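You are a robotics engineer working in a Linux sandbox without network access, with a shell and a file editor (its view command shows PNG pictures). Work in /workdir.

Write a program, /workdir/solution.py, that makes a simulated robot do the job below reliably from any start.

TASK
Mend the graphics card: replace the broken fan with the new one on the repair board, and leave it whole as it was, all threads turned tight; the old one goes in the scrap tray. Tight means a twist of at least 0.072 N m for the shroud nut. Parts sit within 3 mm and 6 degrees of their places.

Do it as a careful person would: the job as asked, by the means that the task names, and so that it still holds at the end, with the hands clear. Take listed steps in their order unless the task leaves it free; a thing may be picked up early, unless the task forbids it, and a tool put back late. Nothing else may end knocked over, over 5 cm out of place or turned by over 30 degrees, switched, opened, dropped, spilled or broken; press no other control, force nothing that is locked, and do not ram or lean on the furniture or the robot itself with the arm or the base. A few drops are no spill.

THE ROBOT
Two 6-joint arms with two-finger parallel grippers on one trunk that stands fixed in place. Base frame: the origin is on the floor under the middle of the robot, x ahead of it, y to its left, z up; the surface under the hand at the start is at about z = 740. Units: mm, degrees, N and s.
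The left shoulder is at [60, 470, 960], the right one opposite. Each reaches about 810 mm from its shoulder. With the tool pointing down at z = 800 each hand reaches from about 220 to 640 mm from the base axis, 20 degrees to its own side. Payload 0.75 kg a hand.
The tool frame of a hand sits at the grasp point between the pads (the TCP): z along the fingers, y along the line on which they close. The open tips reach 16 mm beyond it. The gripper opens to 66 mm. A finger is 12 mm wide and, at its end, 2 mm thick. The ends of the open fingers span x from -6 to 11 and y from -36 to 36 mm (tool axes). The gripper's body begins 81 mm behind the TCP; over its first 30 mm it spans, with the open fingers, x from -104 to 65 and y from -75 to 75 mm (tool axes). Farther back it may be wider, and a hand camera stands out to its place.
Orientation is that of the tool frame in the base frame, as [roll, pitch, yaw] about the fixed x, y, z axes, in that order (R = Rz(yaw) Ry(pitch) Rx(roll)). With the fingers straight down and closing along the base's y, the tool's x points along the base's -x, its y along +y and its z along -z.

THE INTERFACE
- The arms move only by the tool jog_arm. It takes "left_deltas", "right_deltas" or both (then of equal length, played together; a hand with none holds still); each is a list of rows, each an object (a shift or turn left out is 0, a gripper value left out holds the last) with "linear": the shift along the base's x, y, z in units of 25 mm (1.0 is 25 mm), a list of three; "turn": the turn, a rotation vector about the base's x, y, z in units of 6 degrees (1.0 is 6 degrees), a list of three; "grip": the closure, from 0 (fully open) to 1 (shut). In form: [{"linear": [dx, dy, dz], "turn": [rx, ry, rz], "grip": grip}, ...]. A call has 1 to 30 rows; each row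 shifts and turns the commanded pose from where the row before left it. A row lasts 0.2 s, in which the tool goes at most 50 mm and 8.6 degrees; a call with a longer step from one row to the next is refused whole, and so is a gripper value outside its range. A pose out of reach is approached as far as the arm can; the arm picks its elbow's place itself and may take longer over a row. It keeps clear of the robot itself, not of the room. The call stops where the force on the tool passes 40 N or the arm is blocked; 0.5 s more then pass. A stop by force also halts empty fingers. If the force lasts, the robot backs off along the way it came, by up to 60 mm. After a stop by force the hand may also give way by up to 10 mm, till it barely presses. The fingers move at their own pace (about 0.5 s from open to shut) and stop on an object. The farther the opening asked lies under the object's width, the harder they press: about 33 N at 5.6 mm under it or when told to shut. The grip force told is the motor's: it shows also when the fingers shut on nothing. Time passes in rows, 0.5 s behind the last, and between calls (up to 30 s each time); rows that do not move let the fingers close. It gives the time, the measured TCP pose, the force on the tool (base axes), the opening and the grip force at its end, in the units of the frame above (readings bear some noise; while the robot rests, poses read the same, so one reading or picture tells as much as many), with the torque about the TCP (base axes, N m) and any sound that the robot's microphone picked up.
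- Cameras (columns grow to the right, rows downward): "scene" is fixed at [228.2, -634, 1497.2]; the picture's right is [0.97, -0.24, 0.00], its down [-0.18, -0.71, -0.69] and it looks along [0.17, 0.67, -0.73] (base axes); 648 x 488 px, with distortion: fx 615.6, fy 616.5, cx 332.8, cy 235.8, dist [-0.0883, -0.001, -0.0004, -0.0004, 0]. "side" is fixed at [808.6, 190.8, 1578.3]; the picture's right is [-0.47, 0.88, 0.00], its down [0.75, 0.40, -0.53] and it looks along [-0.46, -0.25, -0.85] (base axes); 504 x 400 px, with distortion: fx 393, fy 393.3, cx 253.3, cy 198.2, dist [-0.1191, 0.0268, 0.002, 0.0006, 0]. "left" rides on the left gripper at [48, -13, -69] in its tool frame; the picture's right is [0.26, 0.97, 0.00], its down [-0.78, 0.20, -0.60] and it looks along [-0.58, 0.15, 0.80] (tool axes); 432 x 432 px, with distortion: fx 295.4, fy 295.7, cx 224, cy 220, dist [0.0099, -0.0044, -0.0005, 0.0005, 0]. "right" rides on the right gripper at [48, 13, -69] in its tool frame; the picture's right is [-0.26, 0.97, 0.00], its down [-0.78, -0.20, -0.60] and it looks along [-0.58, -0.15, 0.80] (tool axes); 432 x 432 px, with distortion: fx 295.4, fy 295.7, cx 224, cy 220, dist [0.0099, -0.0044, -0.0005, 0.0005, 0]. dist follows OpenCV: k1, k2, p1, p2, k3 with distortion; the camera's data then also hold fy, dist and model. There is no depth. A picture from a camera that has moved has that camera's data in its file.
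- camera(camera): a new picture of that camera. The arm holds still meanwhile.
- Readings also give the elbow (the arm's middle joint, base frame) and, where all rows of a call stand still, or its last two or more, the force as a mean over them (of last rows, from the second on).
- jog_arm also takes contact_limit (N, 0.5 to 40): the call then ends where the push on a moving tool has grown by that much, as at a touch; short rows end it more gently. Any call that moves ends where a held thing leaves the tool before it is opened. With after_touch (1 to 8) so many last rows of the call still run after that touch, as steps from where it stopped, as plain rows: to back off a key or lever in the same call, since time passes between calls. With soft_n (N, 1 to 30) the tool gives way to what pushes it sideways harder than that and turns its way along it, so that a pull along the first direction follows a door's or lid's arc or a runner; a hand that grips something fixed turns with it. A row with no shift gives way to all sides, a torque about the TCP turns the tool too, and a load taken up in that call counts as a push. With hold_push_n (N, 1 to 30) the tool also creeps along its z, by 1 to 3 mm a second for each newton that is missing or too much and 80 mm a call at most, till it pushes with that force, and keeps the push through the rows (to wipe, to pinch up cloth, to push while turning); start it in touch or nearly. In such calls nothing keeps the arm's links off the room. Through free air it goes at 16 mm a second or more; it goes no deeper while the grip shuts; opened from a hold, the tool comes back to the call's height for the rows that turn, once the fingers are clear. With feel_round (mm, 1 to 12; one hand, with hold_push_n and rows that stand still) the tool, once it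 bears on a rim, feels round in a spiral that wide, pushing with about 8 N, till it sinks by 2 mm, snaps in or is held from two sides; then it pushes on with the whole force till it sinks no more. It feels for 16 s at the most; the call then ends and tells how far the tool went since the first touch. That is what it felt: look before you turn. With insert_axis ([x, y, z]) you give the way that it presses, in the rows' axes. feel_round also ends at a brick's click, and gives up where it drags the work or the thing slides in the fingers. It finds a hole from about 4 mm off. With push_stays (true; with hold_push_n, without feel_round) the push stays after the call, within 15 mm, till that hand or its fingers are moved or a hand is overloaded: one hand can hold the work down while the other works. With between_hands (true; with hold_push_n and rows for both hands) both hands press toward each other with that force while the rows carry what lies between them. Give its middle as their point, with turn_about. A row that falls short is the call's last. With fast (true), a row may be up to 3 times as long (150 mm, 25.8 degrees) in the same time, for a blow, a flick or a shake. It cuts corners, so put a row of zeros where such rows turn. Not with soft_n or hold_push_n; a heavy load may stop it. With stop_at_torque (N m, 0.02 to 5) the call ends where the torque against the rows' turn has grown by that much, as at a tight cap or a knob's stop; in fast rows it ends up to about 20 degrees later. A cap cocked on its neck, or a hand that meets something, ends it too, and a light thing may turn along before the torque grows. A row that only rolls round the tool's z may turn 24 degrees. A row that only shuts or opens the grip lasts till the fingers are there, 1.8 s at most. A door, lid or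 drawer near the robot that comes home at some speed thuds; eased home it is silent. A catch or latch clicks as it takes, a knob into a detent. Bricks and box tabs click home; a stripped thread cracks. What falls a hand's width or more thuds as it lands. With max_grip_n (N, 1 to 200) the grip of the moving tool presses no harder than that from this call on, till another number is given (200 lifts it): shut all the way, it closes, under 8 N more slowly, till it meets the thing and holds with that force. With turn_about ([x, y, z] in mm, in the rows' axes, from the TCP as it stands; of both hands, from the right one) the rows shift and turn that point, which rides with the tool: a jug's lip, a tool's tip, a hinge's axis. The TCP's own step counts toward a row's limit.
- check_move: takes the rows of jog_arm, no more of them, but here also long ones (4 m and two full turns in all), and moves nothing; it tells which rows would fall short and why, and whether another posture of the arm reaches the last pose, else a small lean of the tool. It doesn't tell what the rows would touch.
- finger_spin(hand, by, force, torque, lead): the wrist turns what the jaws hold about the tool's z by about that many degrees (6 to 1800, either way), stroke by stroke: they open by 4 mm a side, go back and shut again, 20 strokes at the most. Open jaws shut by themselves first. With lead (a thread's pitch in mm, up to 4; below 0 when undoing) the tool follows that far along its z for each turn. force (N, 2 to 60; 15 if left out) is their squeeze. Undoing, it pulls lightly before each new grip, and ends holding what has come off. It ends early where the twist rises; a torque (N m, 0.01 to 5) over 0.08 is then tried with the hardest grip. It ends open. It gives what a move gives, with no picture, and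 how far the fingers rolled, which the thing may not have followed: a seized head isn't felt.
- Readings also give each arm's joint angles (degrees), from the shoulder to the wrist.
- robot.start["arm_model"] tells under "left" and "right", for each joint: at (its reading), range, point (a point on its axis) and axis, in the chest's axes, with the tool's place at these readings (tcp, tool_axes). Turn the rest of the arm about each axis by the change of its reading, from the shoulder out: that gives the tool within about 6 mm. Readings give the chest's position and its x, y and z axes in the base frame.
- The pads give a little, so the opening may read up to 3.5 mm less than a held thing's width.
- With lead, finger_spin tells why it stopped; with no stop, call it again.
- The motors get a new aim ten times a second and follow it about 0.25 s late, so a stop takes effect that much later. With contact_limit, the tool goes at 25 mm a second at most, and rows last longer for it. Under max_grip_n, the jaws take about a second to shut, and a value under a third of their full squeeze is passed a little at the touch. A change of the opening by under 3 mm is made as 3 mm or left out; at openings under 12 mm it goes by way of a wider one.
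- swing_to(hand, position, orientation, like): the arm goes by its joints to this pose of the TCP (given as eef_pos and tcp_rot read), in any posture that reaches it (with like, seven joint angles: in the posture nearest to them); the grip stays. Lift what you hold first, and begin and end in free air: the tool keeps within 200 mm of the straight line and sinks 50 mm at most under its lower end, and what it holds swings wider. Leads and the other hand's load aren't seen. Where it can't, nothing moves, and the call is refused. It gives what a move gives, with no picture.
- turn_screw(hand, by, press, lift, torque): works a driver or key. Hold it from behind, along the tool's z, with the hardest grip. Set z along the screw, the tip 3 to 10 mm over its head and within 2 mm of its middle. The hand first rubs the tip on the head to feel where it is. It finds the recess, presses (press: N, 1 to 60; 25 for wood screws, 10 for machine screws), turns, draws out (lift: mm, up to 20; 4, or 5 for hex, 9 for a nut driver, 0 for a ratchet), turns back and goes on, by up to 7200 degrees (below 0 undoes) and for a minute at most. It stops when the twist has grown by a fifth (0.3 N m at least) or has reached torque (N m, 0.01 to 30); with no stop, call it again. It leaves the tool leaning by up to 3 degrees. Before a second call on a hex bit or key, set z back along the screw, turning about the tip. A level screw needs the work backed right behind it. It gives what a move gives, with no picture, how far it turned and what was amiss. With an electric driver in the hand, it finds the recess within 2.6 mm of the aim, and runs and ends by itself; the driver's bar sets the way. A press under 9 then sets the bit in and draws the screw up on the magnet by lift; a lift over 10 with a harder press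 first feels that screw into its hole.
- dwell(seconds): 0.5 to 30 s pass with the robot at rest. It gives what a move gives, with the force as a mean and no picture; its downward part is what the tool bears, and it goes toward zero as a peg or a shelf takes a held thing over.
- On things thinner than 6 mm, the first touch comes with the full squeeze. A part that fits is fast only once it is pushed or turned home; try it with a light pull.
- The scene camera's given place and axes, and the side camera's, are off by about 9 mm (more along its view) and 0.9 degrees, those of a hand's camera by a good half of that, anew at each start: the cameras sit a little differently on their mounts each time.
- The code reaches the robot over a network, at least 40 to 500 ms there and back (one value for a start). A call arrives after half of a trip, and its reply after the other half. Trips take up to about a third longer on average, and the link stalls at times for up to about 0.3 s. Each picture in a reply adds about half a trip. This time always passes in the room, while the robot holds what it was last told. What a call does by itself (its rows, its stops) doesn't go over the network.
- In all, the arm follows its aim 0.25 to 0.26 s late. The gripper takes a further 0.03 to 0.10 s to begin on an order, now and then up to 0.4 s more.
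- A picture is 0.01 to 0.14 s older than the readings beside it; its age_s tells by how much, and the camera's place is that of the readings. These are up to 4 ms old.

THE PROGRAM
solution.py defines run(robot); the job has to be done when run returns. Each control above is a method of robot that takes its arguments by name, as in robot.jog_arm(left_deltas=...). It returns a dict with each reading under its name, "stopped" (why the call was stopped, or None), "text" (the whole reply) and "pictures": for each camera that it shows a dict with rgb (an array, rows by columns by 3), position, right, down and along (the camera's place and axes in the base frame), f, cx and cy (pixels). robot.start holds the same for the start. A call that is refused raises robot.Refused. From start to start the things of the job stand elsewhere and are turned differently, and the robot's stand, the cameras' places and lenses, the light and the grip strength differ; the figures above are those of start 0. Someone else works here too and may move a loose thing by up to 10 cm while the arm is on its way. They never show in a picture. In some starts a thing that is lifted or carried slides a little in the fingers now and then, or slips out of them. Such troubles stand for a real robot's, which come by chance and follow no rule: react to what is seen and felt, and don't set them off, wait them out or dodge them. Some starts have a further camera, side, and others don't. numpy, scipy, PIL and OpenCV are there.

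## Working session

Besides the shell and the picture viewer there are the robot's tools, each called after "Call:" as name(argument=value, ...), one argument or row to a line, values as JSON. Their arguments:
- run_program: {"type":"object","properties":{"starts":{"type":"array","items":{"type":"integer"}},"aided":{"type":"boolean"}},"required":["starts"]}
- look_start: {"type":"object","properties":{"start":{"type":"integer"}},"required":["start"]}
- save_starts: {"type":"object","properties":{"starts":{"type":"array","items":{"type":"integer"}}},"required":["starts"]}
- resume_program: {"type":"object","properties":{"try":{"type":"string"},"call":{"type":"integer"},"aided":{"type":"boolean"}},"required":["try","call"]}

Start 0 reads:
time: 0.0
left_eef_pos: [335.7, 108.8, 1027.0]
left_tcp_rot: [179.2, -0.6, 179.9]
left_ft_force: [0.3, 0.1, 0.7]
left_wrist_torque: [-0.06, 0.0, -0.01]
left_width: 66.0
left_grasp_force: 0.0
left_joint angles: [52.7, 19.9, 0.0, 69.1, 0.0, 92.0, 52.4]
left_elbow: [156.1, 344.1, 1222.1]
right_eef_pos: [324.9, -136.6, 1017.4]
right_tcp_rot: [-179.3, -0.4, -179.8]
right_ft_force: [0.1, -0.3, 0.0]
right_wrist_torque: [0.0, 0.01, 0.03]
right_width: 66.0
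right_grasp_force: 0.2
right_joint angles: [51.6, 13.8, 0.0, 80.1, -0.1, 87.0, 51.3]
right_elbow: [140.1, -368.9, 1237.0]
chest position: [-0.1, 0.2, 960.0]
chest axes: [[1.0, 0.0004, 0.0], [-0.0004, 1.0, 0.0], [0.0, 0.0, 1.0]]
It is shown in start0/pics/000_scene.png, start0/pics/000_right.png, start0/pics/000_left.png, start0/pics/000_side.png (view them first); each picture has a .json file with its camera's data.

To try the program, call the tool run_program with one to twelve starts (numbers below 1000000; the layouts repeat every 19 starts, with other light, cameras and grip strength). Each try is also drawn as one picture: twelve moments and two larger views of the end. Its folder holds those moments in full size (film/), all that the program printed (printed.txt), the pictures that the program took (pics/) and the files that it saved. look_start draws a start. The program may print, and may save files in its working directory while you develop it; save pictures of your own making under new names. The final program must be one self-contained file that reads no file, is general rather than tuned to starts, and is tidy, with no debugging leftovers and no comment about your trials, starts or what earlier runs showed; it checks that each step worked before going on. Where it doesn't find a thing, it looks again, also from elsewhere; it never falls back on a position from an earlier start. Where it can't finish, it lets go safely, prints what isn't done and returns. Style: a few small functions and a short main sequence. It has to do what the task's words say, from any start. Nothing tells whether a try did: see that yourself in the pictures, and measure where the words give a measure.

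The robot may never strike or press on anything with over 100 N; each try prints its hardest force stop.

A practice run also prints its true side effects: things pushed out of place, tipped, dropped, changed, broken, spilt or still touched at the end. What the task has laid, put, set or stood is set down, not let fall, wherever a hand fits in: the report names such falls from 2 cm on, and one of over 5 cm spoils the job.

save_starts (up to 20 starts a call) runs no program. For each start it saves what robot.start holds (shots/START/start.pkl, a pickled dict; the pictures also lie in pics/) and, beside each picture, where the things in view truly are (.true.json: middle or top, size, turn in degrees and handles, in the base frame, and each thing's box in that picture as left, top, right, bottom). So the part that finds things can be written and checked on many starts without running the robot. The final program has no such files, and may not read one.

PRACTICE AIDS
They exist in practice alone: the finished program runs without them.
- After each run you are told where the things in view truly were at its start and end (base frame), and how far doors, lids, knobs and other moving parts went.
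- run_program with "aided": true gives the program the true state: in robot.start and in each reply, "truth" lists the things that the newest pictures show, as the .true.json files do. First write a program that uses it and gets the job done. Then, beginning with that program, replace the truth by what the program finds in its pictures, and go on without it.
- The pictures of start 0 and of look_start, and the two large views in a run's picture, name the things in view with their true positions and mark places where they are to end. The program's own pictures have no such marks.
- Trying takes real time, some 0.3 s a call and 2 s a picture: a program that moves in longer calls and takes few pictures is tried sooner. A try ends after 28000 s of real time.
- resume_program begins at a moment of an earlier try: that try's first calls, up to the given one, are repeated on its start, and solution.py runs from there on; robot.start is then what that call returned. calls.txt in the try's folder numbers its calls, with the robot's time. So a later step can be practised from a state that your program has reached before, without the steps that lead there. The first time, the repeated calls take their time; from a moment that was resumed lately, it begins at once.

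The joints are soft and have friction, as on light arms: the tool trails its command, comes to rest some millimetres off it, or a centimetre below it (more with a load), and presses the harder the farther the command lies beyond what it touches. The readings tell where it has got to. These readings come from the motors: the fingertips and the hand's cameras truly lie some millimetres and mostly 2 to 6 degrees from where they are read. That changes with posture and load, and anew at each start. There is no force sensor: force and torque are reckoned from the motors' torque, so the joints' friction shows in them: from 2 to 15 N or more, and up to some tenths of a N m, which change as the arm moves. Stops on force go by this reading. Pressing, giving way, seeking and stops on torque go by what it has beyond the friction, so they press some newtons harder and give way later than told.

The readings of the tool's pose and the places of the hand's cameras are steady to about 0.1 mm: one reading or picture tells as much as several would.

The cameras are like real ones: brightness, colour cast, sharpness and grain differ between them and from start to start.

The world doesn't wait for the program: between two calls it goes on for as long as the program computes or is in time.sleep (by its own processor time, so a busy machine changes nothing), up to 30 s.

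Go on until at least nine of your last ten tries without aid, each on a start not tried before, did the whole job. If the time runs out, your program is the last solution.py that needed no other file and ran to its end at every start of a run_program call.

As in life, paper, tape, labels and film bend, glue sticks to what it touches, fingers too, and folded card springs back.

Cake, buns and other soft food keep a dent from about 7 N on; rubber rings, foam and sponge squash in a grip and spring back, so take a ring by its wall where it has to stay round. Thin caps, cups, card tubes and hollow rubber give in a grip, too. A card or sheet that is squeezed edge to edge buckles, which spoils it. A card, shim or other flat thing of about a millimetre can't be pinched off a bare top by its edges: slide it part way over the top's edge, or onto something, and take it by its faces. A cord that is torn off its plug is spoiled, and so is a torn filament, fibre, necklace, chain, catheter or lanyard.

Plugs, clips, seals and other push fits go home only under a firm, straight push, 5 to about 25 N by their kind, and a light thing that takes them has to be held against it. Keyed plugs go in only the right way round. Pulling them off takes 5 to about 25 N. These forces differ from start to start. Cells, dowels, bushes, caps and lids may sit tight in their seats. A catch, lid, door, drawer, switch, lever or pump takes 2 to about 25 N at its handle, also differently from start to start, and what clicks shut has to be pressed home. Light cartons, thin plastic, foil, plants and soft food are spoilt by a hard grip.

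```bash
cd /workdir; ls -laR . | head -60; cat start0/pics/*.json; nproc; free -g; python3 -c "import cv2, scipy, numpy, sys; print(cv2.__version__, scipy.__version__, numpy.__version__, sys.version)"
```

```text
.:
total 16
drwxr-xr-x  4 agent agent 4096 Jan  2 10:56 .
drwxr-xr-x 22 root  root  4096 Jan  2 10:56 ..
drwxr-xr-x  2 agent agent 4096 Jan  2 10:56 pics
drwxr-xr-x  3 agent agent 4096 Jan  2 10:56 start0

./pics:
total 8
drwxr-xr-x 2 agent agent 4096 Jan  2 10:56 .
drwxr-xr-x 4 agent agent 4096 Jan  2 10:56 ..

./start0:
total 12
drwxr-xr-x 3 agent agent 4096 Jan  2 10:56 .
drwxr-xr-x 4 agent agent 4096 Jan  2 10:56 ..
drwxr-xr-x 2 agent agent 4096 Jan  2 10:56 pics

./start0/pics:
total 1264
drwxr-xr-x 2 agent agent   4096 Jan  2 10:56 .
drwxr-xr-x 3 agent agent   4096 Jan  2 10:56 ..
-rw-r--r-- 1 agent agent    273 Jan  1  1970 000_left.json
-rw-r--r-- 1 agent agent 285159 Jan  1  1970 000_left.png
-rw-r--r-- 1 agent agent    275 Jan  1  1970 000_right.json
-rw-r--r-- 1 agent agent 235683 Jan  1  1970 000_right.png
-rw-r--r-- 1 agent agent    277 Jan  1  1970 000_scene.json
-rw-r--r-- 1 agent agent 398512 Jan  1  1970 000_scene.png
-rw-r--r-- 1 agent agent    272 Jan  1  1970 000_side.json
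-rw-r--r-- 1 agent agent 343612 Jan  1  1970 000_side.png
{"position": [289.1, 95.4, 1097.0], "right": [-0.2515, 0.9677, 0.0152], "down": [0.7823, 0.194, 0.5919], "along": [0.5699, 0.1608, -0.8059], "f": 295.4, "cx": 224.0, "cy": 220.0, "fy": 295.7, "dist": [0.0099, -0.0044, -0.0005, 0.0005, 0], "model": "radial", "age_s": 0.091}{"position": [276.8, -122.0, 1087.0], "right": [0.2543, 0.967, -0.0146], "down": [0.7798, -0.1961, 0.5945], "along": [0.572, -0.1625, -0.804], "f": 295.4, "cx": 224.0, "cy": 220.0, "fy": 295.7, "dist": [0.0099, -0.0044, -0.0005, 0.0005, 0], "model": "radial", "age_s": 0.087}{"position": [228.2, -634.0, 1497.2], "right": [0.9698, -0.2439, 0.0], "down": [-0.1774, -0.7055, -0.6861], "along": [0.1673, 0.6654, -0.7275], "f": 615.6, "cx": 332.8, "cy": 235.8, "fy": 616.5, "dist": [-0.0883, -0.001, -0.0004, -0.0004, 0], "model": "radial", "age_s": 0.101}{"position": [808.6, 190.8, 1578.3], "right": [-0.4725, 0.8813, 0.0], "down": [0.7499, 0.4021, -0.5253], "along": [-0.463, -0.2482, -0.8509], "f": 393.0, "cx": 253.3, "cy": 198.2, "fy": 393.3, "dist": [-0.1191, 0.0268, 0.002, 0.0006, 0], "model": "radial", "age_s": 0.109}2
               total        used        free      shared  buff/cache   available
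Mem:               3           0           3           0           0           3
Swap:              0           0           0
4.12.0 1.16.1 2.3.5 3.13.15 (main, Aug  5 2026, 12:25:43) [GCC 15.3.0]
```

View /workdir/start0/pics/000_scene.png

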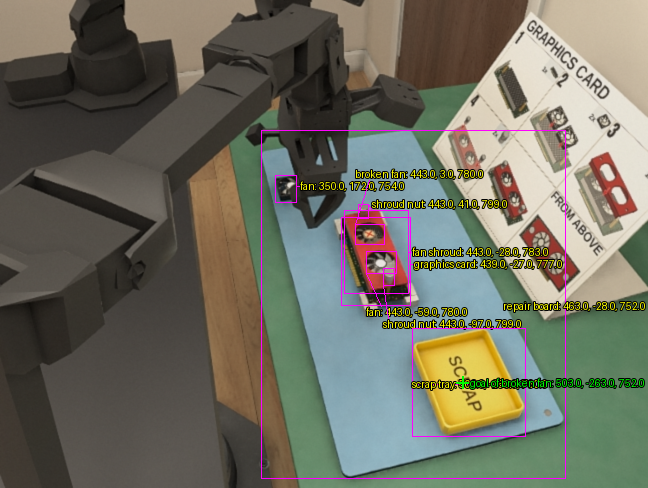

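View /workdir/start0/pics/000_right.png

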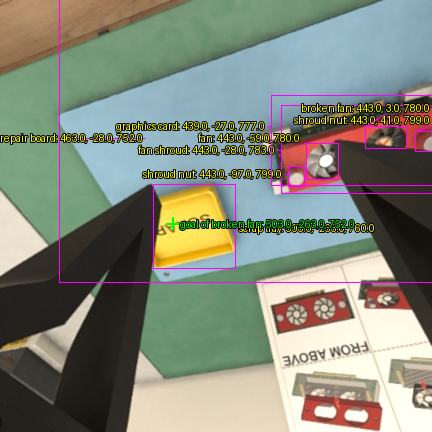

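View /workdir/start0/pics/000_left.png

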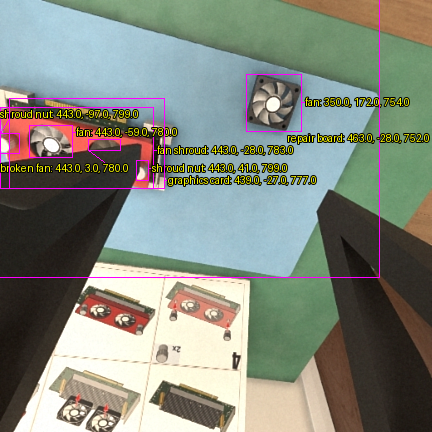

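View /workdir/start0/pics/000_side.png

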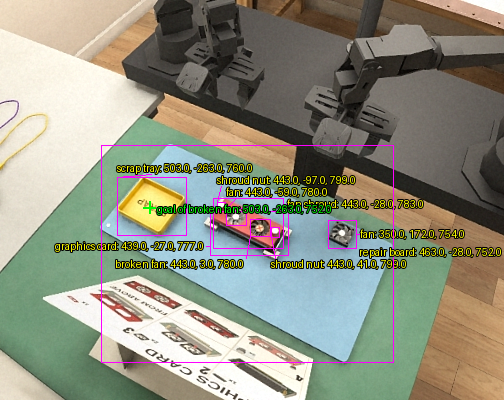

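Call:
save_starts(
  starts=[0,1,2,3,4,5,6,7,8,9,10,11,12,13,14,15,16,17,18],
)

```text
shots/0: start.pkl, pics/000_scene.true.json, pics/000_right.true.json, pics/000_left.true.json, pics/000_side.true.json
shots/1: start.pkl, pics/000_scene.true.json, pics/000_right.true.json, pics/000_left.true.json, pics/000_side.true.json
shots/2: start.pkl, pics/000_scene.true.json, pics/000_right.true.json, pics/000_left.true.json, pics/000_side.true.json
shots/3: start.pkl, pics/000_scene.true.json, pics/000_right.true.json, pics/000_left.true.json, pics/000_side.true.json
shots/4: start.pkl, pics/000_scene.true.json, pics/000_right.true.json, pics/000_left.true.json, pics/000_side.true.json
shots/5: start.pkl, pics/000_scene.true.json, pics/000_right.true.json, pics/000_left.true.json, pics/000_side.true.json
shots/6: start.pkl, pics/000_scene.true.json, pics/000_right.true.json, pics/000_left.true.json, pics/000_side.true.json
shots/7: start.pkl, pics/000_scene.true.json, pics/000_right.true.json, pics/000_left.true.json, pics/000_side.true.json
shots/8: start.pkl, pics/000_scene.true.json, pics/000_right.true.json, pics/000_left.true.json, pics/000_side.true.json
shots/9: start.pkl, pics/000_scene.true.json, pics/000_right.true.json, pics/000_left.true.json, pics/000_side.true.json
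shots/10: start.pkl, pics/000_scene.true.json, pics/000_right.true.json, pics/000_left.true.json, pics/000_side.true.json
shots/11: start.pkl, pics/000_scene.true.json, pics/000_right.true.json, pics/000_left.true.json, pics/000_side.true.json
shots/12: start.pkl, pics/000_scene.true.json, pics/000_right.true.json, pics/000_left.true.json, pics/000_side.true.json
shots/13: start.pkl, pics/000_scene.true.json, pics/000_right.true.json, pics/000_left.true.json, pics/000_side.true.json
shots/14: start.pkl, pics/000_scene.true.json, pics/000_right.true.json, pics/000_left.true.json, pics/000_side.true.json
shots/15: start.pkl, pics/000_scene.true.json, pics/000_right.true.json, pics/000_left.true.json, pics/000_side.true.json
shots/16: start.pkl, pics/000_scene.true.json, pics/000_right.true.json, pics/000_left.true.json, pics/000_side.true.json
shots/17: start.pkl, pics/000_scene.true.json, pics/000_right.true.json, pics/000_left.true.json, pics/000_side.true.json
shots/18: start.pkl, pics/000_scene.true.json, pics/000_right.true.json, pics/000_left.true.json, pics/000_side.true.json
```

```bash
cd /workdir; ls shots/0 shots/0/pics; cat shots/0/pics/000_scene.true.json; echo; python3 -c "
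import pickle
d=pickle.load(open('shots/0/start.pkl','rb'))
for k,v in d.items():
    if k=='pictures':
        for c,p in v.items():
            print(c,{a:(b.shape if a=='rgb' else b) for a,b in p.items()})
    else: print(k,':',v)
"
```

```text
shots/0:
pics
start.pkl

shots/0/pics:
000_left.json
000_left.png
000_left.true.json
000_right.json
000_right.png
000_right.true.json
000_scene.json
000_scene.png
000_scene.true.json
000_side.json
000_side.png
000_side.true.json
{"time_s": 0.0, "things": [{"name": "fan shroud", "centre": [443.0, -28.0, 783.0], "size": [156.0, 58.0, 13.0], "yaw": -90.0, "tilt": 0, "foot_top_z": [776.0, 789.0], "box": [344, 210, 408, 293]}, {"name": "fan", "centre": [350.0, 172.0, 754.0], "size": [50.0, 50.0, 12.0], "yaw": 0.0, "tilt": 0, "foot_top_z": [748.0, 760.0], "box": [275, 175, 296, 202]}, {"name": "fan", "centre": [443.0, -59.0, 780.0], "size": [50.0, 50.0, 12.0], "yaw": -90.0, "tilt": 0, "foot_top_z": [774.0, 786.0], "box": [366, 251, 396, 273]}, {"name": "shroud nut", "centre": [443.0, 41.0, 799.0], "size": [16.0, 16.0, 20.0], "yaw": -90.0, "tilt": 0, "foot_top_z": [789.0, 809.0], "box": [358, 204, 368, 218]}, {"name": "shroud nut", "centre": [443.0, -97.0, 799.0], "size": [16.0, 16.0, 20.0], "yaw": -90.0, "tilt": 0, "foot_top_z": [789.0, 809.0], "box": [383, 268, 394, 285]}, {"name": "broken fan", "centre": [443.0, 3.0, 780.0], "size": [50.0, 50.0, 12.0], "yaw": -90.0, "tilt": 0, "foot_top_z": [774.0, 786.0], "box": [355, 224, 384, 244]}, {"name": "scrap tray", "top": [503.0, -263.0, 752.0], "size": [120.0, 100.0], "yaw": -90.0}, {"name": "graphics card", "centre": [439.0, -27.0, 777.0], "size": [170.0, 72.0, 39.0], "yaw": -90.0, "tilt": 0, "foot_top_z": [758.0, 797.0], "box": [341, 217, 410, 305]}, {"name": "repair board", "centre":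 [463.0, -28.0, 752.0], "size": [640.0, 300.0, 24.0], "yaw": -90.0, "tilt": 0, "foot_top_z": [740.0, 764.0], "box": [261, 130, 565, 478]}, {"name": "scrap tray", "centre": [503.0, -263.0, 760.0], "size": [130.0, 110.0, 25.0], "yaw": -90.0, "tilt": 0, "foot_top_z": [748.0, 773.0], "box": [412, 328, 525, 436]}]}
stopped : None
text : time: 0.0
left_eef_pos: [335.7, 108.8, 1027.0]
left_tcp_rot: [179.2, -0.6, 179.9]
left_ft_force: [0.3, 0.1, 0.7]
left_wrist_torque: [-0.06, 0.0, -0.01]
left_width: 66.0
left_grasp_force: 0.0
left_joint angles: [52.7, 19.9, 0.0, 69.1, 0.0, 92.0, 52.4]
left_elbow: [156.1, 344.1, 1222.1]
right_eef_pos: [324.9, -136.6, 1017.4]
right_tcp_rot: [-179.3, -0.4, -179.8]
right_ft_force: [0.1, -0.3, 0.0]
right_wrist_torque: [0.0, 0.01, 0.03]
right_width: 66.0
right_grasp_force: 0.2
right_joint angles: [51.6, 13.8, 0.0, 80.1, -0.1, 87.0, 51.3]
right_elbow: [140.1, -368.9, 1237.0]
chest position: [-0.1, 0.2, 960.0]
chest axes: [[1.0, 0.0004, 0.0], [-0.0004, 1.0, 0.0], [0.0, 0.0, 1.0]]
time : 0.0
left_eef_pos : [335.7, 108.8, 1027.0]
left_tcp_rot : [179.2, -0.6, 179.9]
left_ft_force : [0.3, 0.1, 0.7]
left_wrist_torque : [-0.06, 0.0, -0.01]
left_width : 66.0
left_grasp_force : 0.0
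left_joint angles : [52.7, 19.9, 0.0, 69.1, 0.0, 92.0, 52.4]
left_elbow : [156.1, 344.1, 1222.1]
right_eef_pos : [324.9, -136.6, 1017.4]
right_tcp_rot : [-179.3, -0.4, -179.8]
right_ft_force : [0.1, -0.3, 0.0]
right_wrist_torque : [0.0, 0.01, 0.03]
right_width : 66.0
right_grasp_force : 0.2
right_joint angles : [51.6, 13.8, 0.0, 80.1, -0.1, 87.0, 51.3]
right_elbow : [140.1, -368.9, 1237.0]
chest position : [-0.1, 0.2, 960.0]
chest axes : [[1.0, 0.0004, 0.0], [-0.0004, 1.0, 0.0], [0.0, 0.0, 1.0]]
scene {'position': array([ 228.2, -634. , 1497.2]), 'right': array([ 0.9698, -0.2439,  0.    ]), 'down': array([-0.1774, -0.7055, -0.6861]), 'along': array([ 0.1673,  0.6654, -0.7275]), 'f': 615.6, 'cx': 332.8, 'cy': 235.8, 'fy': 616.5, 'dist': array([-0.0883, -0.001 , -0.0004, -0.0004,  0.    ]), 'model': 'radial', 'age_s': 0.101, 'rgb': (488, 648, 3)}
right {'position': array([ 276.8, -122. , 1087. ]), 'right': array([ 0.2543,  0.967 , -0.0146]), 'down': array([ 0.7798, -0.1961,  0.5945]), 'along': array([ 0.572 , -0.1625, -0.804 ]), 'f': 295.4, 'cx': 224.0, 'cy': 220.0, 'fy': 295.7, 'dist': array([ 0.0099, -0.0044, -0.0005,  0.0005,  0.    ]), 'model': 'radial', 'age_s': 0.087, 'rgb': (432, 432, 3)}
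left {'position': array([ 289.1,   95.4, 1097. ]), 'right': array([-0.2515,  0.9677,  0.0152]), 'down': array([0.7823, 0.194 , 0.5919]), 'along': array([ 0.5699,  0.1608, -0.8059]), 'f': 295.4, 'cx': 224.0, 'cy': 220.0, 'fy': 295.7, 'dist': array([ 0.0099, -0.0044, -0.0005,  0.0005,  0.    ]), 'model': 'radial', 'age_s': 0.091, 'rgb': (432, 432, 3)}
side {'position': array([ 808.6,  190.8, 1578.3]), 'right': array([-0.4725,  0.8813,  0.    ]), 'down': array([ 0.7499,  0.4021, -0.5253]), 'along': array([-0.463 , -0.2482, -0.8509]), 'f': 393.0, 'cx': 253.3, 'cy': 198.2, 'fy': 393.3, 'dist': array([-0.1191,  0.0268,  0.002 ,  0.0006,  0.    ]), 'model': 'radial', 'age_s': 0.109, 'rgb': (400, 504, 3)}
arm_model : {'left': {'at': [52.65, 19.91, 0.01, 69.12, 0.03, 91.99, 52.44], 'range': [[-175.0, 175.0], [-104.0, 70.0], [0.0, 0.0], [2.0, 178.0], [-175.0, 175.0], [-105.0, 126.0], [-175.0, 175.0]], 'point': [[60.0, 470.0, -48.0], [60.0, 470.0, 0.0], [60.0, 470.0, 0.0], [156.0, 344.3, 261.8], [277.3, 185.3, 265.2], [337.9, 105.8, 266.8], [336.8, 107.3, 162.1]], 'axis': [[0.0, 0.0, -1.0], [0.795, 0.6067, 0.0], [0.0, 0.0, 0.0], [0.795, 0.6067, 0.0], [-0.6066, 0.7948, -0.0168], [0.795, 0.6067, -0.0004], [0.0112, -0.014, 0.9998]], 'slides': [False, False, False, False, False, False, False], 'tcp': [335.8, 108.6, 67.1], 'tool_axes': [[-0.9999, 0.0028, 0.0105], [0.0029, 0.9999, 0.014], [-0.0104, 0.014, -0.9998]]}, 'right': {'at': [51.58, 13.76, 0.0, 80.06, -0.09, 87.04, 51.34], 'range': [[-175.0, 175.0], [-104.0, 70.0], [0.0, 0.0], [2.0, 178.0], [-175.0, 175.0], [-105.0, 126.0], [-175.0, 175.0]], 'point': [[60.0, -470.0, -48.1], [60.0, -470.0, 0.0], [60.0, -470.0, 0.0], [140.3, -368.8, 277.2], [264.3, -212.4, 263.9], [326.3, -134.2, 257.2], [325.4, -135.6, 152.5]], 'axis': [[0.0, 0.0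, 1.0], [-0.7835, 0.6214, 0.0], [0.0, 0.0, 0.0], [-0.7835, 0.6214, 0.0], [0.62, 0.7818, -0.0666], [-0.7836, 0.6213, -0.0015], [-0.0081, -0.0126, -0.9999]], 'slides': [False, False, False, False, False, False, False], 'tcp': [324.7, -136.8, 57.5], 'tool_axes': [[-1.0, -0.0035, 0.0074], [-0.0036, 0.9999, -0.0126], [-0.0073, -0.0126, -0.9999]]}}
```

```bash
cd /workdir; python3 -c "
import json,glob,pickle
for s in range(19):
    th={}
    d=pickle.load(open(f'shots/{s}/start.pkl','rb'))
    print('==',s,list(d['pictures']),d['left_eef_pos'],d['right_eef_pos'],d['chest position'], d['arm_model']['left']['point'][1])
    for t in json.load(open(f'shots/{s}/pics/000_scene.true.json'))['things']:
        print('   ',t['name'],t.get('centre',t.get('top')),t['size'],t['yaw'],t.get('foot_top_z'))
" | head -220
python3 -c "
from PIL import Image
import pickle
ims=[Image.fromarray(pickle.load(open(f'/workdir/shots/{s}/start.pkl','rb'))['pictures']['scene']['rgb']) for s in range(19)]
for k in range(0,19,6):
    W=Image.new('RGB',(648*3,488*2))
    for i,im in enumerate(ims[k:k+6]): W.paste(im,((i%3)*648,(i//3)*488))
    W.save(f'/workdir/m{k}.png')
print([i.size for i in ims])
"
```

```text
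== 0 ['scene', 'right', 'left', 'side'] [335.7, 108.8, 1027.0] [324.9, -136.6, 1017.4] [-0.1, 0.2, 960.0] [60.0, 470.0, 0.0]
    fan shroud [443.0, -28.0, 783.0] [156.0, 58.0, 13.0] -90.0 [776.0, 789.0]
    fan [350.0, 172.0, 754.0] [50.0, 50.0, 12.0] 0.0 [748.0, 760.0]
    fan [443.0, -59.0, 780.0] [50.0, 50.0, 12.0] -90.0 [774.0, 786.0]
    shroud nut [443.0, 41.0, 799.0] [16.0, 16.0, 20.0] -90.0 [789.0, 809.0]
    shroud nut [443.0, -97.0, 799.0] [16.0, 16.0, 20.0] -90.0 [789.0, 809.0]
    broken fan [443.0, 3.0, 780.0] [50.0, 50.0, 12.0] -90.0 [774.0, 786.0]
    scrap tray [503.0, -263.0, 752.0] [120.0, 100.0] -90.0 None
    graphics card [439.0, -27.0, 777.0] [170.0, 72.0, 39.0] -90.0 [758.0, 797.0]
    repair board [463.0, -28.0, 752.0] [640.0, 300.0, 24.0] -90.0 [740.0, 764.0]
    scrap tray [503.0, -263.0, 760.0] [130.0, 110.0, 25.0] -90.0 [748.0, 773.0]
== 1 ['scene', 'right', 'left', 'side'] [343.3, 78.3, 969.5] [322.2, -142.3, 1043.8] [0.0, -0.0, 960.0] [60.0, 470.0, 0.0]
    fan shroud [393.0, -28.0, 783.0] [156.0, 58.0, 13.0] -90.0 [776.0, 789.0]
    fan [314.0, 160.0, 754.0] [50.0, 50.0, 12.0] 169.0 [748.0, 760.0]
    fan [393.0, -59.0, 780.0] [50.0, 50.0, 12.0] -90.0 [774.0, 786.0]
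    shroud nut [393.0, 41.0, 799.0] [16.0, 16.0, 20.0] -90.0 [789.0, 809.0]
    shroud nut [393.0, -97.0, 799.0] [16.0, 16.0, 20.0] -90.0 [789.0, 809.0]
    broken fan [393.0, 3.0, 780.0] [50.0, 50.0, 12.0] -90.0 [774.0, 786.0]
    scrap tray [453.0, -263.0, 752.0] [120.0, 100.0] -90.0 None
    graphics card [389.0, -27.0, 777.0] [170.0, 72.0, 39.0] -90.0 [758.0, 797.0]
    repair board [413.0, -28.0, 752.0] [640.0, 300.0, 24.0] -90.0 [740.0, 764.0]
    scrap tray [453.0, -263.0, 760.0] [130.0, 110.0, 25.0] -90.0 [748.0, 773.0]
    graphics card leaflet [756.0, 48.0, 873.0] [420.0, 193.0, 265.0] -90.0 [740.0, 1005.0]
== 2 ['scene', 'right', 'left', 'side'] [351.5, 4.2, 968.0] [421.8, -323.6, 1012.6] [0.2, 0.0, 959.9] [60.0, 470.0, 0.0]
    fan shroud [343.0, -128.0, 783.0] [156.0, 58.0, 13.0] -90.0 [776.0, 789.0]
    fan [296.0, 137.0, 754.0] [50.0, 50.0, 12.0] -26.0 [748.0, 760.0]
    fan [343.0, -159.0, 780.0] [50.0, 50.0, 12.0] -90.0 [774.0, 786.0]
    shroud nut [343.0, -59.0, 799.0] [16.0, 16.0, 20.0] -90.0 [789.0, 809.0]
    shroud nut [343.0, -197.0, 799.0] [16.0, 16.0, 20.0] -90.0 [789.0, 809.0]
    broken fan [343.0, -97.0, 780.0] [50.0, 50.0, 12.0] -90.0 [774.0, 786.0]
    scrap tray [403.0, -363.0, 752.0] [120.0, 100.0] -90.0 None
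    graphics card [339.0, -127.0, 777.0] [170.0, 72.0, 39.0] -90.0 [758.0, 797.0]
    scrap tray [403.0, -363.0, 760.0] [130.0, 110.0, 25.0] -90.0 [748.0, 773.0]
    repair board [363.0, -128.0, 752.0] [640.0, 300.0, 24.0] -90.0 [740.0, 764.0]
    graphics card leaflet [658.0, -157.0, 873.0] [420.0, 193.0, 265.0] -86.0 [740.0, 1005.0]
== 3 ['scene', 'right', 'left', 'side'] [377.9, 177.1, 1000.2] [329.2, -126.1, 1033.0] [-0.0, 0.1, 960.0] [60.0, 470.0, 0.0]
    fan shroud [443.0, -28.0, 783.0] [156.0, 58.0, 13.0] -90.0 [776.0, 789.0]
    fan [371.0, 229.0, 754.0] [50.0, 50.0, 12.0] -86.0 [748.0, 760.0]
    fan [443.0, -59.0, 780.0] [50.0, 50.0, 12.0] -90.0 [774.0, 786.0]
    shroud nut [443.0, 41.0, 799.0] [16.0, 16.0, 20.0] -90.0 [789.0, 809.0]
    shroud nut [443.0, -97.0, 799.0] [16.0, 16.0, 20.0] -90.0 [789.0, 809.0]
    broken fan [443.0, 3.0, 780.0] [50.0, 50.0, 12.0] -90.0 [774.0, 786.0]
    scrap tray [503.0, -263.0, 752.0] [120.0, 100.0] -90.0 None
    graphics card [439.0, -27.0, 777.0] [170.0, 72.0, 39.0] -90.0 [758.0, 797.0]
    repair board [463.0, -28.0, 752.0] [640.0, 300.0, 24.0] -90.0 [740.0, 764.0]
    scrap tray [503.0, -263.0, 760.0] [130.0, 110.0, 25.0] -90.0 [748.0, 773.0]
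== 4 ['scene', 'right', 'left', 'side'] [349.6, 228.8, 1038.5] [275.0, -86.2, 1072.8] [0.0, -0.0, 960.1] [60.0, 470.0, 0.0]
    fan shroud [393.0, 72.0, 783.0] [156.0, 58.0, 13.0] -90.0 [776.0, 789.0]
    fan [391.0, 295.0, 754.0] [50.0, 50.0, 12.0] 53.0 [748.0, 760.0]
    fan [393.0, 41.0, 780.0] [50.0, 50.0, 12.0] -90.0 [774.0, 786.0]
    shroud nut [393.0, 141.0, 799.0] [16.0, 16.0, 20.0] -90.0 [789.0, 809.0]
    shroud nut [393.0, 3.0, 799.0] [16.0, 16.0, 20.0] -90.0 [789.0, 809.0]
    broken fan [393.0, 103.0, 780.0] [50.0, 50.0, 12.0] -90.0 [774.0, 786.0]
    scrap tray [453.0, -163.0, 752.0] [120.0, 100.0] -90.0 None
    graphics card [389.0, 73.0, 777.0] [170.0, 72.0, 39.0] -90.0 [758.0, 797.0]
    repair board [413.0, 72.0, 752.0] [640.0, 300.0, 24.0] -90.0 [740.0, 764.0]
    scrap tray [453.0, -163.0, 760.0] [130.0, 110.0, 25.0] -90.0 [748.0, 773.0]
== 5 ['scene', 'right', 'left', 'side'] [308.5, 173.8, 1056.9] [261.9, -119.8, 1077.7] [0.0, -0.0, 959.8] [60.0, 470.0, 0.0]
    fan shroud [393.0, 22.0, 783.0] [156.0, 58.0, 13.0] -90.0 [776.0, 789.0]
    fan [391.0, 253.0, 754.0] [50.0, 50.0, 12.0] 130.0 [748.0, 760.0]
    fan [393.0, -9.0, 780.0] [50.0, 50.0, 12.0] -90.0 [774.0, 786.0]
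    shroud nut [393.0, 91.0, 799.0] [16.0, 16.0, 20.0] -90.0 [789.0, 809.0]
    shroud nut [393.0, -47.0, 799.0] [16.0, 16.0, 20.0] -90.0 [789.0, 809.0]
    broken fan [393.0, 53.0, 780.0] [50.0, 50.0, 12.0] -90.0 [774.0, 786.0]
    scrap tray [453.0, -213.0, 752.0] [120.0, 100.0] -90.0 None
    graphics card [389.0, 23.0, 777.0] [170.0, 72.0, 39.0] -90.0 [758.0, 797.0]
    repair board [413.0, 22.0, 752.0] [640.0, 300.0, 24.0] -90.0 [740.0, 764.0]
    scrap tray [453.0, -213.0, 760.0] [130.0, 110.0, 25.0] -90.0 [748.0, 773.0]
== 6 ['scene', 'right', 'left', 'side'] [346.7, 57.8, 968.8] [416.5, -348.2, 1009.4] [-0.0, -0.1, 960.1] [60.0, 470.0, 0.0]
    fan shroud [393.0, -78.0, 783.0] [156.0, 58.0, 13.0] -90.0 [776.0, 789.0]
    fan [419.0, 149.0, 754.0] [50.0, 50.0, 12.0] 145.0 [748.0, 760.0]
    fan [393.0, -109.0, 780.0] [50.0, 50.0, 12.0] -90.0 [774.0, 786.0]
    shroud nut [393.0, -9.0, 799.0] [16.0, 16.0, 20.0] -90.0 [789.0, 809.0]
    shroud nut [393.0, -147.0, 799.0] [16.0, 16.0, 20.0] -90.0 [789.0, 809.0]
    broken fan [393.0, -47.0, 780.0] [50.0, 50.0, 12.0] -90.0 [774.0, 786.0]
    scrap tray [453.0, -313.0, 752.0] [120.0, 100.0] -90.0 None
    graphics card [389.0, -77.0, 777.0] [170.0, 72.0, 39.0] -90.0 [758.0, 797.0]
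    scrap tray [453.0, -313.0, 760.0] [130.0, 110.0, 25.0] -90.0 [748.0, 773.0]
    repair board [413.0, -78.0, 752.0] [640.0, 300.0, 24.0] -90.0 [740.0, 764.0]
    graphics card leaflet [730.0, 15.0, 873.0] [420.0, 193.0, 265.0] -104.0 [740.0, 1005.0]
== 7 ['scene', 'right', 'left', 'side'] [326.2, 261.3, 1070.2] [276.6, -81.2, 1088.1] [0.3, 0.1, 959.9] [60.0, 470.0, 0.0]
    fan shroud [393.0, 72.0, 783.0] [156.0, 58.0, 13.0] -90.0 [776.0, 789.0]
    fan [348.0, 295.0, 754.0] [50.0, 50.0, 12.0] -71.0 [748.0, 760.0]
    fan [393.0, 41.0, 780.0] [50.0, 50.0, 12.0] -90.0 [774.0, 786.0]
    shroud nut [393.0, 141.0, 799.0] [16.0, 16.0, 20.0] -90.0 [789.0, 809.0]
    shroud nut [393.0, 3.0, 799.0] [16.0, 16.0, 20.0] -90.0 [789.0, 809.0]
    broken fan [393.0, 103.0, 780.0] [50.0, 50.0, 12.0] -90.0 [774.0, 786.0]
    scrap tray [453.0, -163.0, 752.0] [120.0, 100.0] -90.0 None
    graphics card [389.0, 73.0, 777.0] [170.0, 72.0, 39.0] -90.0 [758.0, 797.0]
    repair board [413.0, 72.0, 752.0] [640.0, 300.0, 24.0] -90.0 [740.0, 764.0]
    scrap tray [453.0, -163.0, 760.0] [130.0, 110.0, 25.0] -90.0 [748.0, 773.0]
== 8 ['scene', 'right', 'left', 'side'] [351.7, 19.6, 1011.1] [397.2, -384.7, 1081.6] [0.1, 0.1, 959.9] [60.0, 470.0, 0.0]
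    fan shroud [343.0, -128.0, 783.0] [156.0, 58.0, 13.0] -90.0 [776.0, 789.0]
    fan [292.0, 160.0, 754.0] [50.0, 50.0, 12.0] -15.0 [748.0, 760.0]
    fan [343.0, -159.0, 780.0] [50.0, 50.0, 12.0] -90.0 [774.0, 786.0]
    shroud nut [343.0, -59.0, 799.0] [16.0, 16.0, 20.0] -90.0 [789.0, 809.0]
    shroud nut [343.0, -197.0, 799.0] [16.0, 16.0, 20.0] -90.0 [789.0, 809.0]
    broken fan [343.0, -97.0, 780.0] [50.0, 50.0, 12.0] -90.0 [774.0, 786.0]
    scrap tray [403.0, -363.0, 752.0] [120.0, 100.0] -90.0 None
    graphics card [339.0, -127.0, 777.0] [170.0, 72.0, 39.0] -90.0 [758.0, 797.0]
    repair board [363.0, -128.0, 752.0] [640.0, 300.0, 24.0] -90.0 [740.0, 764.0]
    scrap tray [403.0, -363.0, 760.0] [130.0, 110.0, 25.0] -90.0 [748.0, 773.0]
    graphics card leaflet [683.0, -17.0, 873.0] [420.0, 193.0, 265.0] -90.0 [740.0, 1005.0]
== 9 ['scene', 'right', 'left', 'side'] [367.6, 196.4, 991.4] [375.8, -179.6, 1008.3] [-0.0, -0.1, 960.0] [60.0, 470.0, 0.0]
    fan shroud [343.0, 22.0, 783.0] [156.0, 58.0, 13.0] -90.0 [776.0, 789.0]
    fan [365.0, 238.0, 754.0] [50.0, 50.0, 12.0] -73.0 [748.0, 760.0]
    fan [343.0, -9.0, 780.0] [50.0, 50.0, 12.0] -90.0 [774.0, 786.0]
    shroud nut [343.0, 91.0, 799.0] [16.0, 16.0, 20.0] -90.0 [789.0, 809.0]
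    shroud nut [343.0, -47.0, 799.0] [16.0, 16.0, 20.0] -90.0 [789.0, 809.0]
    broken fan [343.0, 53.0, 780.0] [50.0, 50.0, 12.0] -90.0 [774.0, 786.0]
    scrap tray [403.0, -213.0, 752.0] [120.0, 100.0] -90.0 None
    scrap tray [403.0, -213.0, 760.0] [130.0, 110.0, 25.0] -90.0 [748.0, 773.0]
    graphics card [339.0, 23.0, 777.0] [170.0, 72.0, 39.0] -90.0 [758.0, 797.0]
    repair board [363.0, 22.0, 752.0] [640.0, 300.0, 24.0] -90.0 [740.0, 764.0]
    graphics card leaflet [687.0, 28.0, 873.0] [420.0, 193.0, 265.0] -81.0 [740.0, 1005.0]
== 10 ['scene', 'right', 'left', 'side'] [328.2, 129.7, 1013.2] [338.4, -99.2, 1046.1] [-0.0, -0.1, 960.1] [60.0, 470.0, 0.0]
    fan shroud [393.0, 22.0, 783.0] [156.0, 58.0, 13.0] -90.0 [776.0, 789.0]
    fan [453.0, 255.0, 754.0] [50.0, 50.0, 12.0] -89.0 [748.0, 760.0]
    fan [393.0, -9.0, 780.0] [50.0, 50.0, 12.0] -90.0 [774.0, 786.0]
    shroud nut [393.0, 91.0, 799.0] [16.0, 16.0, 20.0] -90.0 [789.0, 809.0]
    shroud nut [393.0, -47.0, 799.0] [16.0, 16.0, 20.0] -90.0 [789.0, 809.0]
    broken fan [393.0, 53.0, 780.0] [50.0, 50.0, 12.0] -90.0 [774.0, 786.0]
    scrap tray [453.0, -213.0, 752.0] [120.0, 100.0] -90.0 None
    graphics card [389.0, 23.0, 777.0] [170.0, 72.0, 39.0] -90.0 [758.0, 797.0]
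    repair board [413.0, 22.0, 752.0] [640.0, 300.0, 24.0] -90.0 [740.0, 764.0]
    scrap tray [453.0, -213.0, 760.0] [130.0, 110.0, 25.0] -90.0 [748.0, 773.0]
== 11 ['scene', 'right', 'left', 'side'] [329.3, 127.1, 1000.7] [453.8, -311.3, 1008.8] [-0.2, -0.0, 959.9] [60.0, 470.0, 0.0]
    fan shroud [293.0, -28.0, 783.0] [156.0, 58.0, 13.0] -90.0 [776.0, 789.0]
    fan [336.0, 174.0, 754.0] [50.0, 50.0, 12.0] -84.0 [748.0, 760.0]
    fan [293.0, -59.0, 780.0] [50.0, 50.0, 12.0] -90.0 [774.0, 786.0]
    shroud nut [293.0, 41.0, 799.0] [16.0, 16.0, 20.0] -90.0 [789.0, 809.0]
    shroud nut [293.0, -97.0, 799.0] [16.0, 16.0, 20.0] -90.0 [789.0, 809.0]
    broken fan [293.0, 3.0, 780.0] [50.0, 50.0, 12.0] -90.0 [774.0, 786.0]
    scrap tray [353.0, -263.0, 752.0] [120.0, 100.0] -90.0 None
    scrap tray [353.0, -263.0, 760.0] [130.0, 110.0, 25.0] -90.0 [748.0, 773.0]
    graphics card [289.0, -27.0, 777.0] [170.0, 72.0, 39.0] -90.0 [758.0, 797.0]
    repair board [313.0, -28.0, 752.0] [640.0, 300.0, 24.0] -90.0 [740.0, 764.0]
    graphics card leaflet [613.0, -99.0, 873.0] [420.0, 193.0, 265.0] -85.0 [740.0, 1005.0]
== 12 ['scene', 'right', 'left', 'side'] [323.3, 141.4, 1001.3] [383.0, -223.0, 1007.2] [0.1, 0.1, 959.9] [60.0, 470.0, 0.0]
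    fan shroud [393.0, -28.0, 783.0] [156.0, 58.0, 13.0] -90.0 [776.0, 789.0]
    fan [330.0, 203.0, 754.0] [50.0, 50.0, 12.0] 46.0 [748.0, 760.0]
    fan [393.0, -59.0, 780.0] [50.0, 50.0, 12.0] -90.0 [774.0, 786.0]
    shroud nut [393.0, 41.0, 799.0] [16.0, 16.0, 20.0] -90.0 [789.0, 809.0]
    shroud nut [393.0, -97.0, 799.0] [16.0, 16.0, 20.0] -90.0 [789.0, 809.0]
    broken fan [393.0, 3.0, 780.0] [50.0, 50.0, 12.0] -90.0 [774.0, 786.0]
    scrap tray [453.0, -263.0, 752.0] [120.0, 100.0] -90.0 None
    scrap tray [453.0, -263.0, 760.0] [130.0, 110.0, 25.0] -90.0 [748.0, 773.0]
    graphics card [389.0, -27.0, 777.0] [170.0, 72.0, 39.0] -90.0 [758.0, 797.0]
    repair board [413.0, -28.0, 752.0] [640.0, 300.0, 24.0] -90.0 [740.0, 764.0]
    graphics card leaflet [725.0, 27.0, 873.0] [420.0, 193.0, 265.0] -86.0 [740.0, 1005.0]
== 13 ['scene', 'right', 'left', 'side'] [343.1, 79.1, 1017.3] [375.4, -287.1, 1087.9] [-0.0, 0.2, 960.0] [60.0, 470.0, 0.0]
    fan shroud [393.0, -78.0, 783.0] [156.0, 58.0, 13.0] -90.0 [776.0, 789.0]
    fan [460.0, 139.0, 754.0] [50.0, 50.0, 12.0] 105.0 [748.0, 760.0]
    fan [393.0, -109.0, 780.0] [50.0, 50.0, 12.0] -90.0 [774.0, 786.0]
    shroud nut [393.0, -9.0, 799.0] [16.0, 16.0, 20.0] -90.0 [789.0, 809.0]
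    shroud nut [393.0, -147.0, 799.0] [16.0, 16.0, 20.0] -90.0 [789.0, 809.0]
    broken fan [393.0, -47.0, 780.0] [50.0, 50.0, 12.0] -90.0 [774.0, 786.0]
    scrap tray [453.0, -313.0, 752.0] [120.0, 100.0] -90.0 None
    graphics card [389.0, -77.0, 777.0] [170.0, 72.0, 39.0] -90.0 [758.0, 797.0]
    repair board [413.0, -78.0, 752.0] [640.0, 300.0, 24.0] -90.0 [740.0, 764.0]
    scrap tray [453.0, -313.0, 760.0] [130.0, 110.0, 25.0] -90.0 [748.0, 773.0]
== 14 ['scene', 'right', 'left', 'side'] [429.3, 260.2, 1017.3] [272.3, -95.6, 1059.7] [-0.0, -0.0, 960.0] [60.0, 470.0, 0.0]
    fan shroud [393.0, 22.0, 783.0] [156.0, 58.0, 13.0] -90.0 [776.0, 789.0]
    fan [312.0, 219.0, 754.0] [50.0, 50.0, 12.0] -142.0 [748.0, 760.0]
    fan [393.0, -9.0, 780.0] [50.0, 50.0, 12.0] -90.0 [774.0, 786.0]
    shroud nut [393.0, 91.0, 799.0] [16.0, 16.0, 20.0] -90.0 [789.0, 809.0]
    shroud nut [393.0, -47.0, 799.0] [16.0, 16.0, 20.0] -90.0 [789.0, 809.0]
    broken fan [393.0, 53.0, 780.0] [50.0, 50.0, 12.0] -90.0 [774.0, 786.0]
    scrap tray [453.0, -213.0, 752.0] [120.0, 100.0] -90.0 None
    graphics card [389.0, 23.0, 777.0] [170.0, 72.0, 39.0] -90.0 [758.0, 797.0]
    repair board [413.0, 22.0, 752.0] [640.0, 300.0, 24.0] -90.0 [740.0, 764.0]
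    scrap tray [453.0, -213.0, 760.0] [130.0, 110.0, 25.0] -90.0 [748.0, 773.0]
    graphics card leaflet [711.0, 21.0, 873.0] [420.0, 193.0, 265.0] -87.0 [740.0, 1005.0]
== 15 ['scene', 'right', 'left', 'side'] [263.5, 118.5, 1078.4] [276.7, -81.5, 1064.5] [0.1, 0.1, 960.1] [60.0, 470.0, 0.0]
    fan shroud [343.0, 22.0, 783.0] [156.0, 58.0, 13.0] -90.0 [776.0, 789.0]
    fan [379.0, 263.0, 754.0] [50.0, 50.0, 12.0] -80.0 [748.0, 760.0]
    fan [343.0, -9.0, 780.0] [50.0, 50.0, 12.0] -90.0 [774.0, 786.0]
    shroud nut [343.0, 91.0, 799.0] [16.0, 16.0, 20.0] -90.0 [789.0, 809.0]
    shroud nut [343.0, -47.0, 799.0] [16.0, 16.0, 20.0] -90.0 [789.0, 809.0]
    broken fan [343.0, 53.0, 780.0] [50.0, 50.0, 12.0] -90.0 [774.0, 786.0]
    scrap tray [403.0, -213.0, 752.0] [120.0, 100.0] -90.0 None
    graphics card [339.0, 23.0, 777.0] [170.0, 72.0, 39.0] -90.0 [758.0, 797.0]
    repair board [363.0, 22.0, 752.0] [640.0, 300.0, 24.0] -90.0 [740.0, 764.0]
    scrap tray [403.0, -213.0, 760.0] [130.0, 110.0, 25.0] -90.0 [748.0, 773.0]
== 16 ['scene', 'right', 'left', 'side'] [331.3, 121.4, 1026.7] [403.9, -225.5, 993.7] [-0.1, 0.1, 960.2] [60.0, 470.0, 0.0]
    fan shroud [393.0, -28.0, 783.0] [156.0, 58.0, 13.0] -90.0 [776.0, 789.0]
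    fan [324.0, 187.0, 754.0] [50.0, 50.0, 12.0] -175.0 [748.0, 760.0]
    fan [393.0, -59.0, 780.0] [50.0, 50.0, 12.0] -90.0 [774.0, 786.0]
    shroud nut [393.0, 41.0, 799.0] [16.0, 16.0, 20.0] -90.0 [789.0, 809.0]
    shroud nut [393.0, -97.0, 799.0] [16.0, 16.0, 20.0] -90.0 [789.0, 809.0]
    broken fan [393.0, 3.0, 780.0] [50.0, 50.0, 12.0] -90.0 [774.0, 786.0]
    scrap tray [453.0, -263.0, 752.0] [120.0, 100.0] -90.0 None
    scrap tray [453.0, -263.0, 760.0] [130.0, 110.0, 25.0] -90.0 [748.0, 773.0]
    graphics card [389.0, -27.0, 777.0] [170.0, 72.0, 39.0] -90.0 [758.0, 797.0]
    repair board [413.0, -28.0, 752.0] [640.0, 300.0, 24.0] -90.0 [740.0, 764.0]
    graphics card leaflet [717.0, -15.0, 873.0] [420.0, 193.0, 265.0] -87.0 [740.0, 1005.0]
== 17 ['scene', 'right', 'left', 'side'] [355.9, 218.6, 1070.3] [268.2, -104.8, 1066.6] [0.0, 0.0, 960.1] [60.0, 470.0, 0.0]
    fan shroud [343.0, 22.0, 783.0] [156.0, 58.0, 13.0] -90.0 [776.0, 789.0]
    fan [297.0, 249.0, 754.0] [50.0, 50.0, 12.0] 96.0 [748.0, 760.0]
    fan [343.0, -9.0, 780.0] [50.0, 50.0, 12.0] -90.0 [774.0, 786.0]
    shroud nut [343.0, 91.0, 799.0] [16.0, 16.0, 20.0] -90.0 [789.0, 809.0]
    shroud nut [343.0, -47.0, 799.0] [16.0, 16.0, 20.0] -90.0 [789.0, 809.0]
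    broken fan [343.0, 53.0, 780.0] [50.0, 50.0, 12.0] -90.0 [774.0, 786.0]
    scrap tray [403.0, -213.0, 752.0] [120.0, 100.0] -90.0 None
    graphics card [339.0, 23.0, 777.0] [170.0, 72.0, 39.0] -90.0 [758.0, 797.0]
    repair board [363.0, 22.0, 752.0] [640.0, 300.0, 24.0] -90.0 [740.0, 764.0]
    scrap tray [403.0, -213.0, 760.0] [130.0, 110.0, 25.0] -90.0 [748.0, 773.0]
    graphics card leaflet [650.0, -80.0, 873.0] [420.0, 193.0, 265.0] -87.0 [740.0, 1005.0]
== 18 ['scene', 'right', 'left', 'side'] [413.6, 294.8, 1012.2] [343.2, -79.7, 1019.8] [0.0, -0.1, 959.8] [60.0, 470.0, 0.0]
    fan shroud [393.0, 72.0, 783.0] [156.0, 58.0, 13.0] -90.0 [776.0, 789.0]
    fan [398.0, 269.0, 754.0] [50.0, 50.0, 12.0] -97.0 [748.0, 760.0]
    fan [393.0, 41.0, 780.0] [50.0, 50.0, 12.0] -90.0 [774.0, 786.0]
    shroud nut [393.0, 141.0, 799.0] [16.0, 16.0, 20.0] -90.0 [789.0, 809.0]
    shroud nut [393.0, 3.0, 799.0] [16.0, 16.0, 20.0] -90.0 [789.0, 809.0]
    broken fan [393.0, 103.0, 780.0] [50.0, 50.0, 12.0] -90.0 [774.0, 786.0]
    scrap tray [453.0, -163.0, 752.0] [120.0, 100.0] -90.0 None
    scrap tray [453.0, -163.0, 760.0] [130.0, 110.0, 25.0] -90.0 [748.0, 773.0]
    graphics card [389.0, 73.0, 777.0] [170.0, 72.0, 39.0] -90.0 [758.0, 797.0]
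    repair board [413.0, 72.0, 752.0] [640.0, 300.0, 24.0] -90.0 [740.0, 764.0]
    graphics card leaflet [697.0, 120.0, 873.0] [420.0, 193.0, 265.0] -86.0 [740.0, 1005.0]
[(648, 488), (648, 488), (648, 488), (648, 488), (648, 488), (648, 488), (648, 488), (648, 488), (648, 488), (648, 488), (648, 488), (648, 488), (648, 488), (648, 488), (648, 488), (648, 488), (648, 488), (648, 488), (648, 488)]
```

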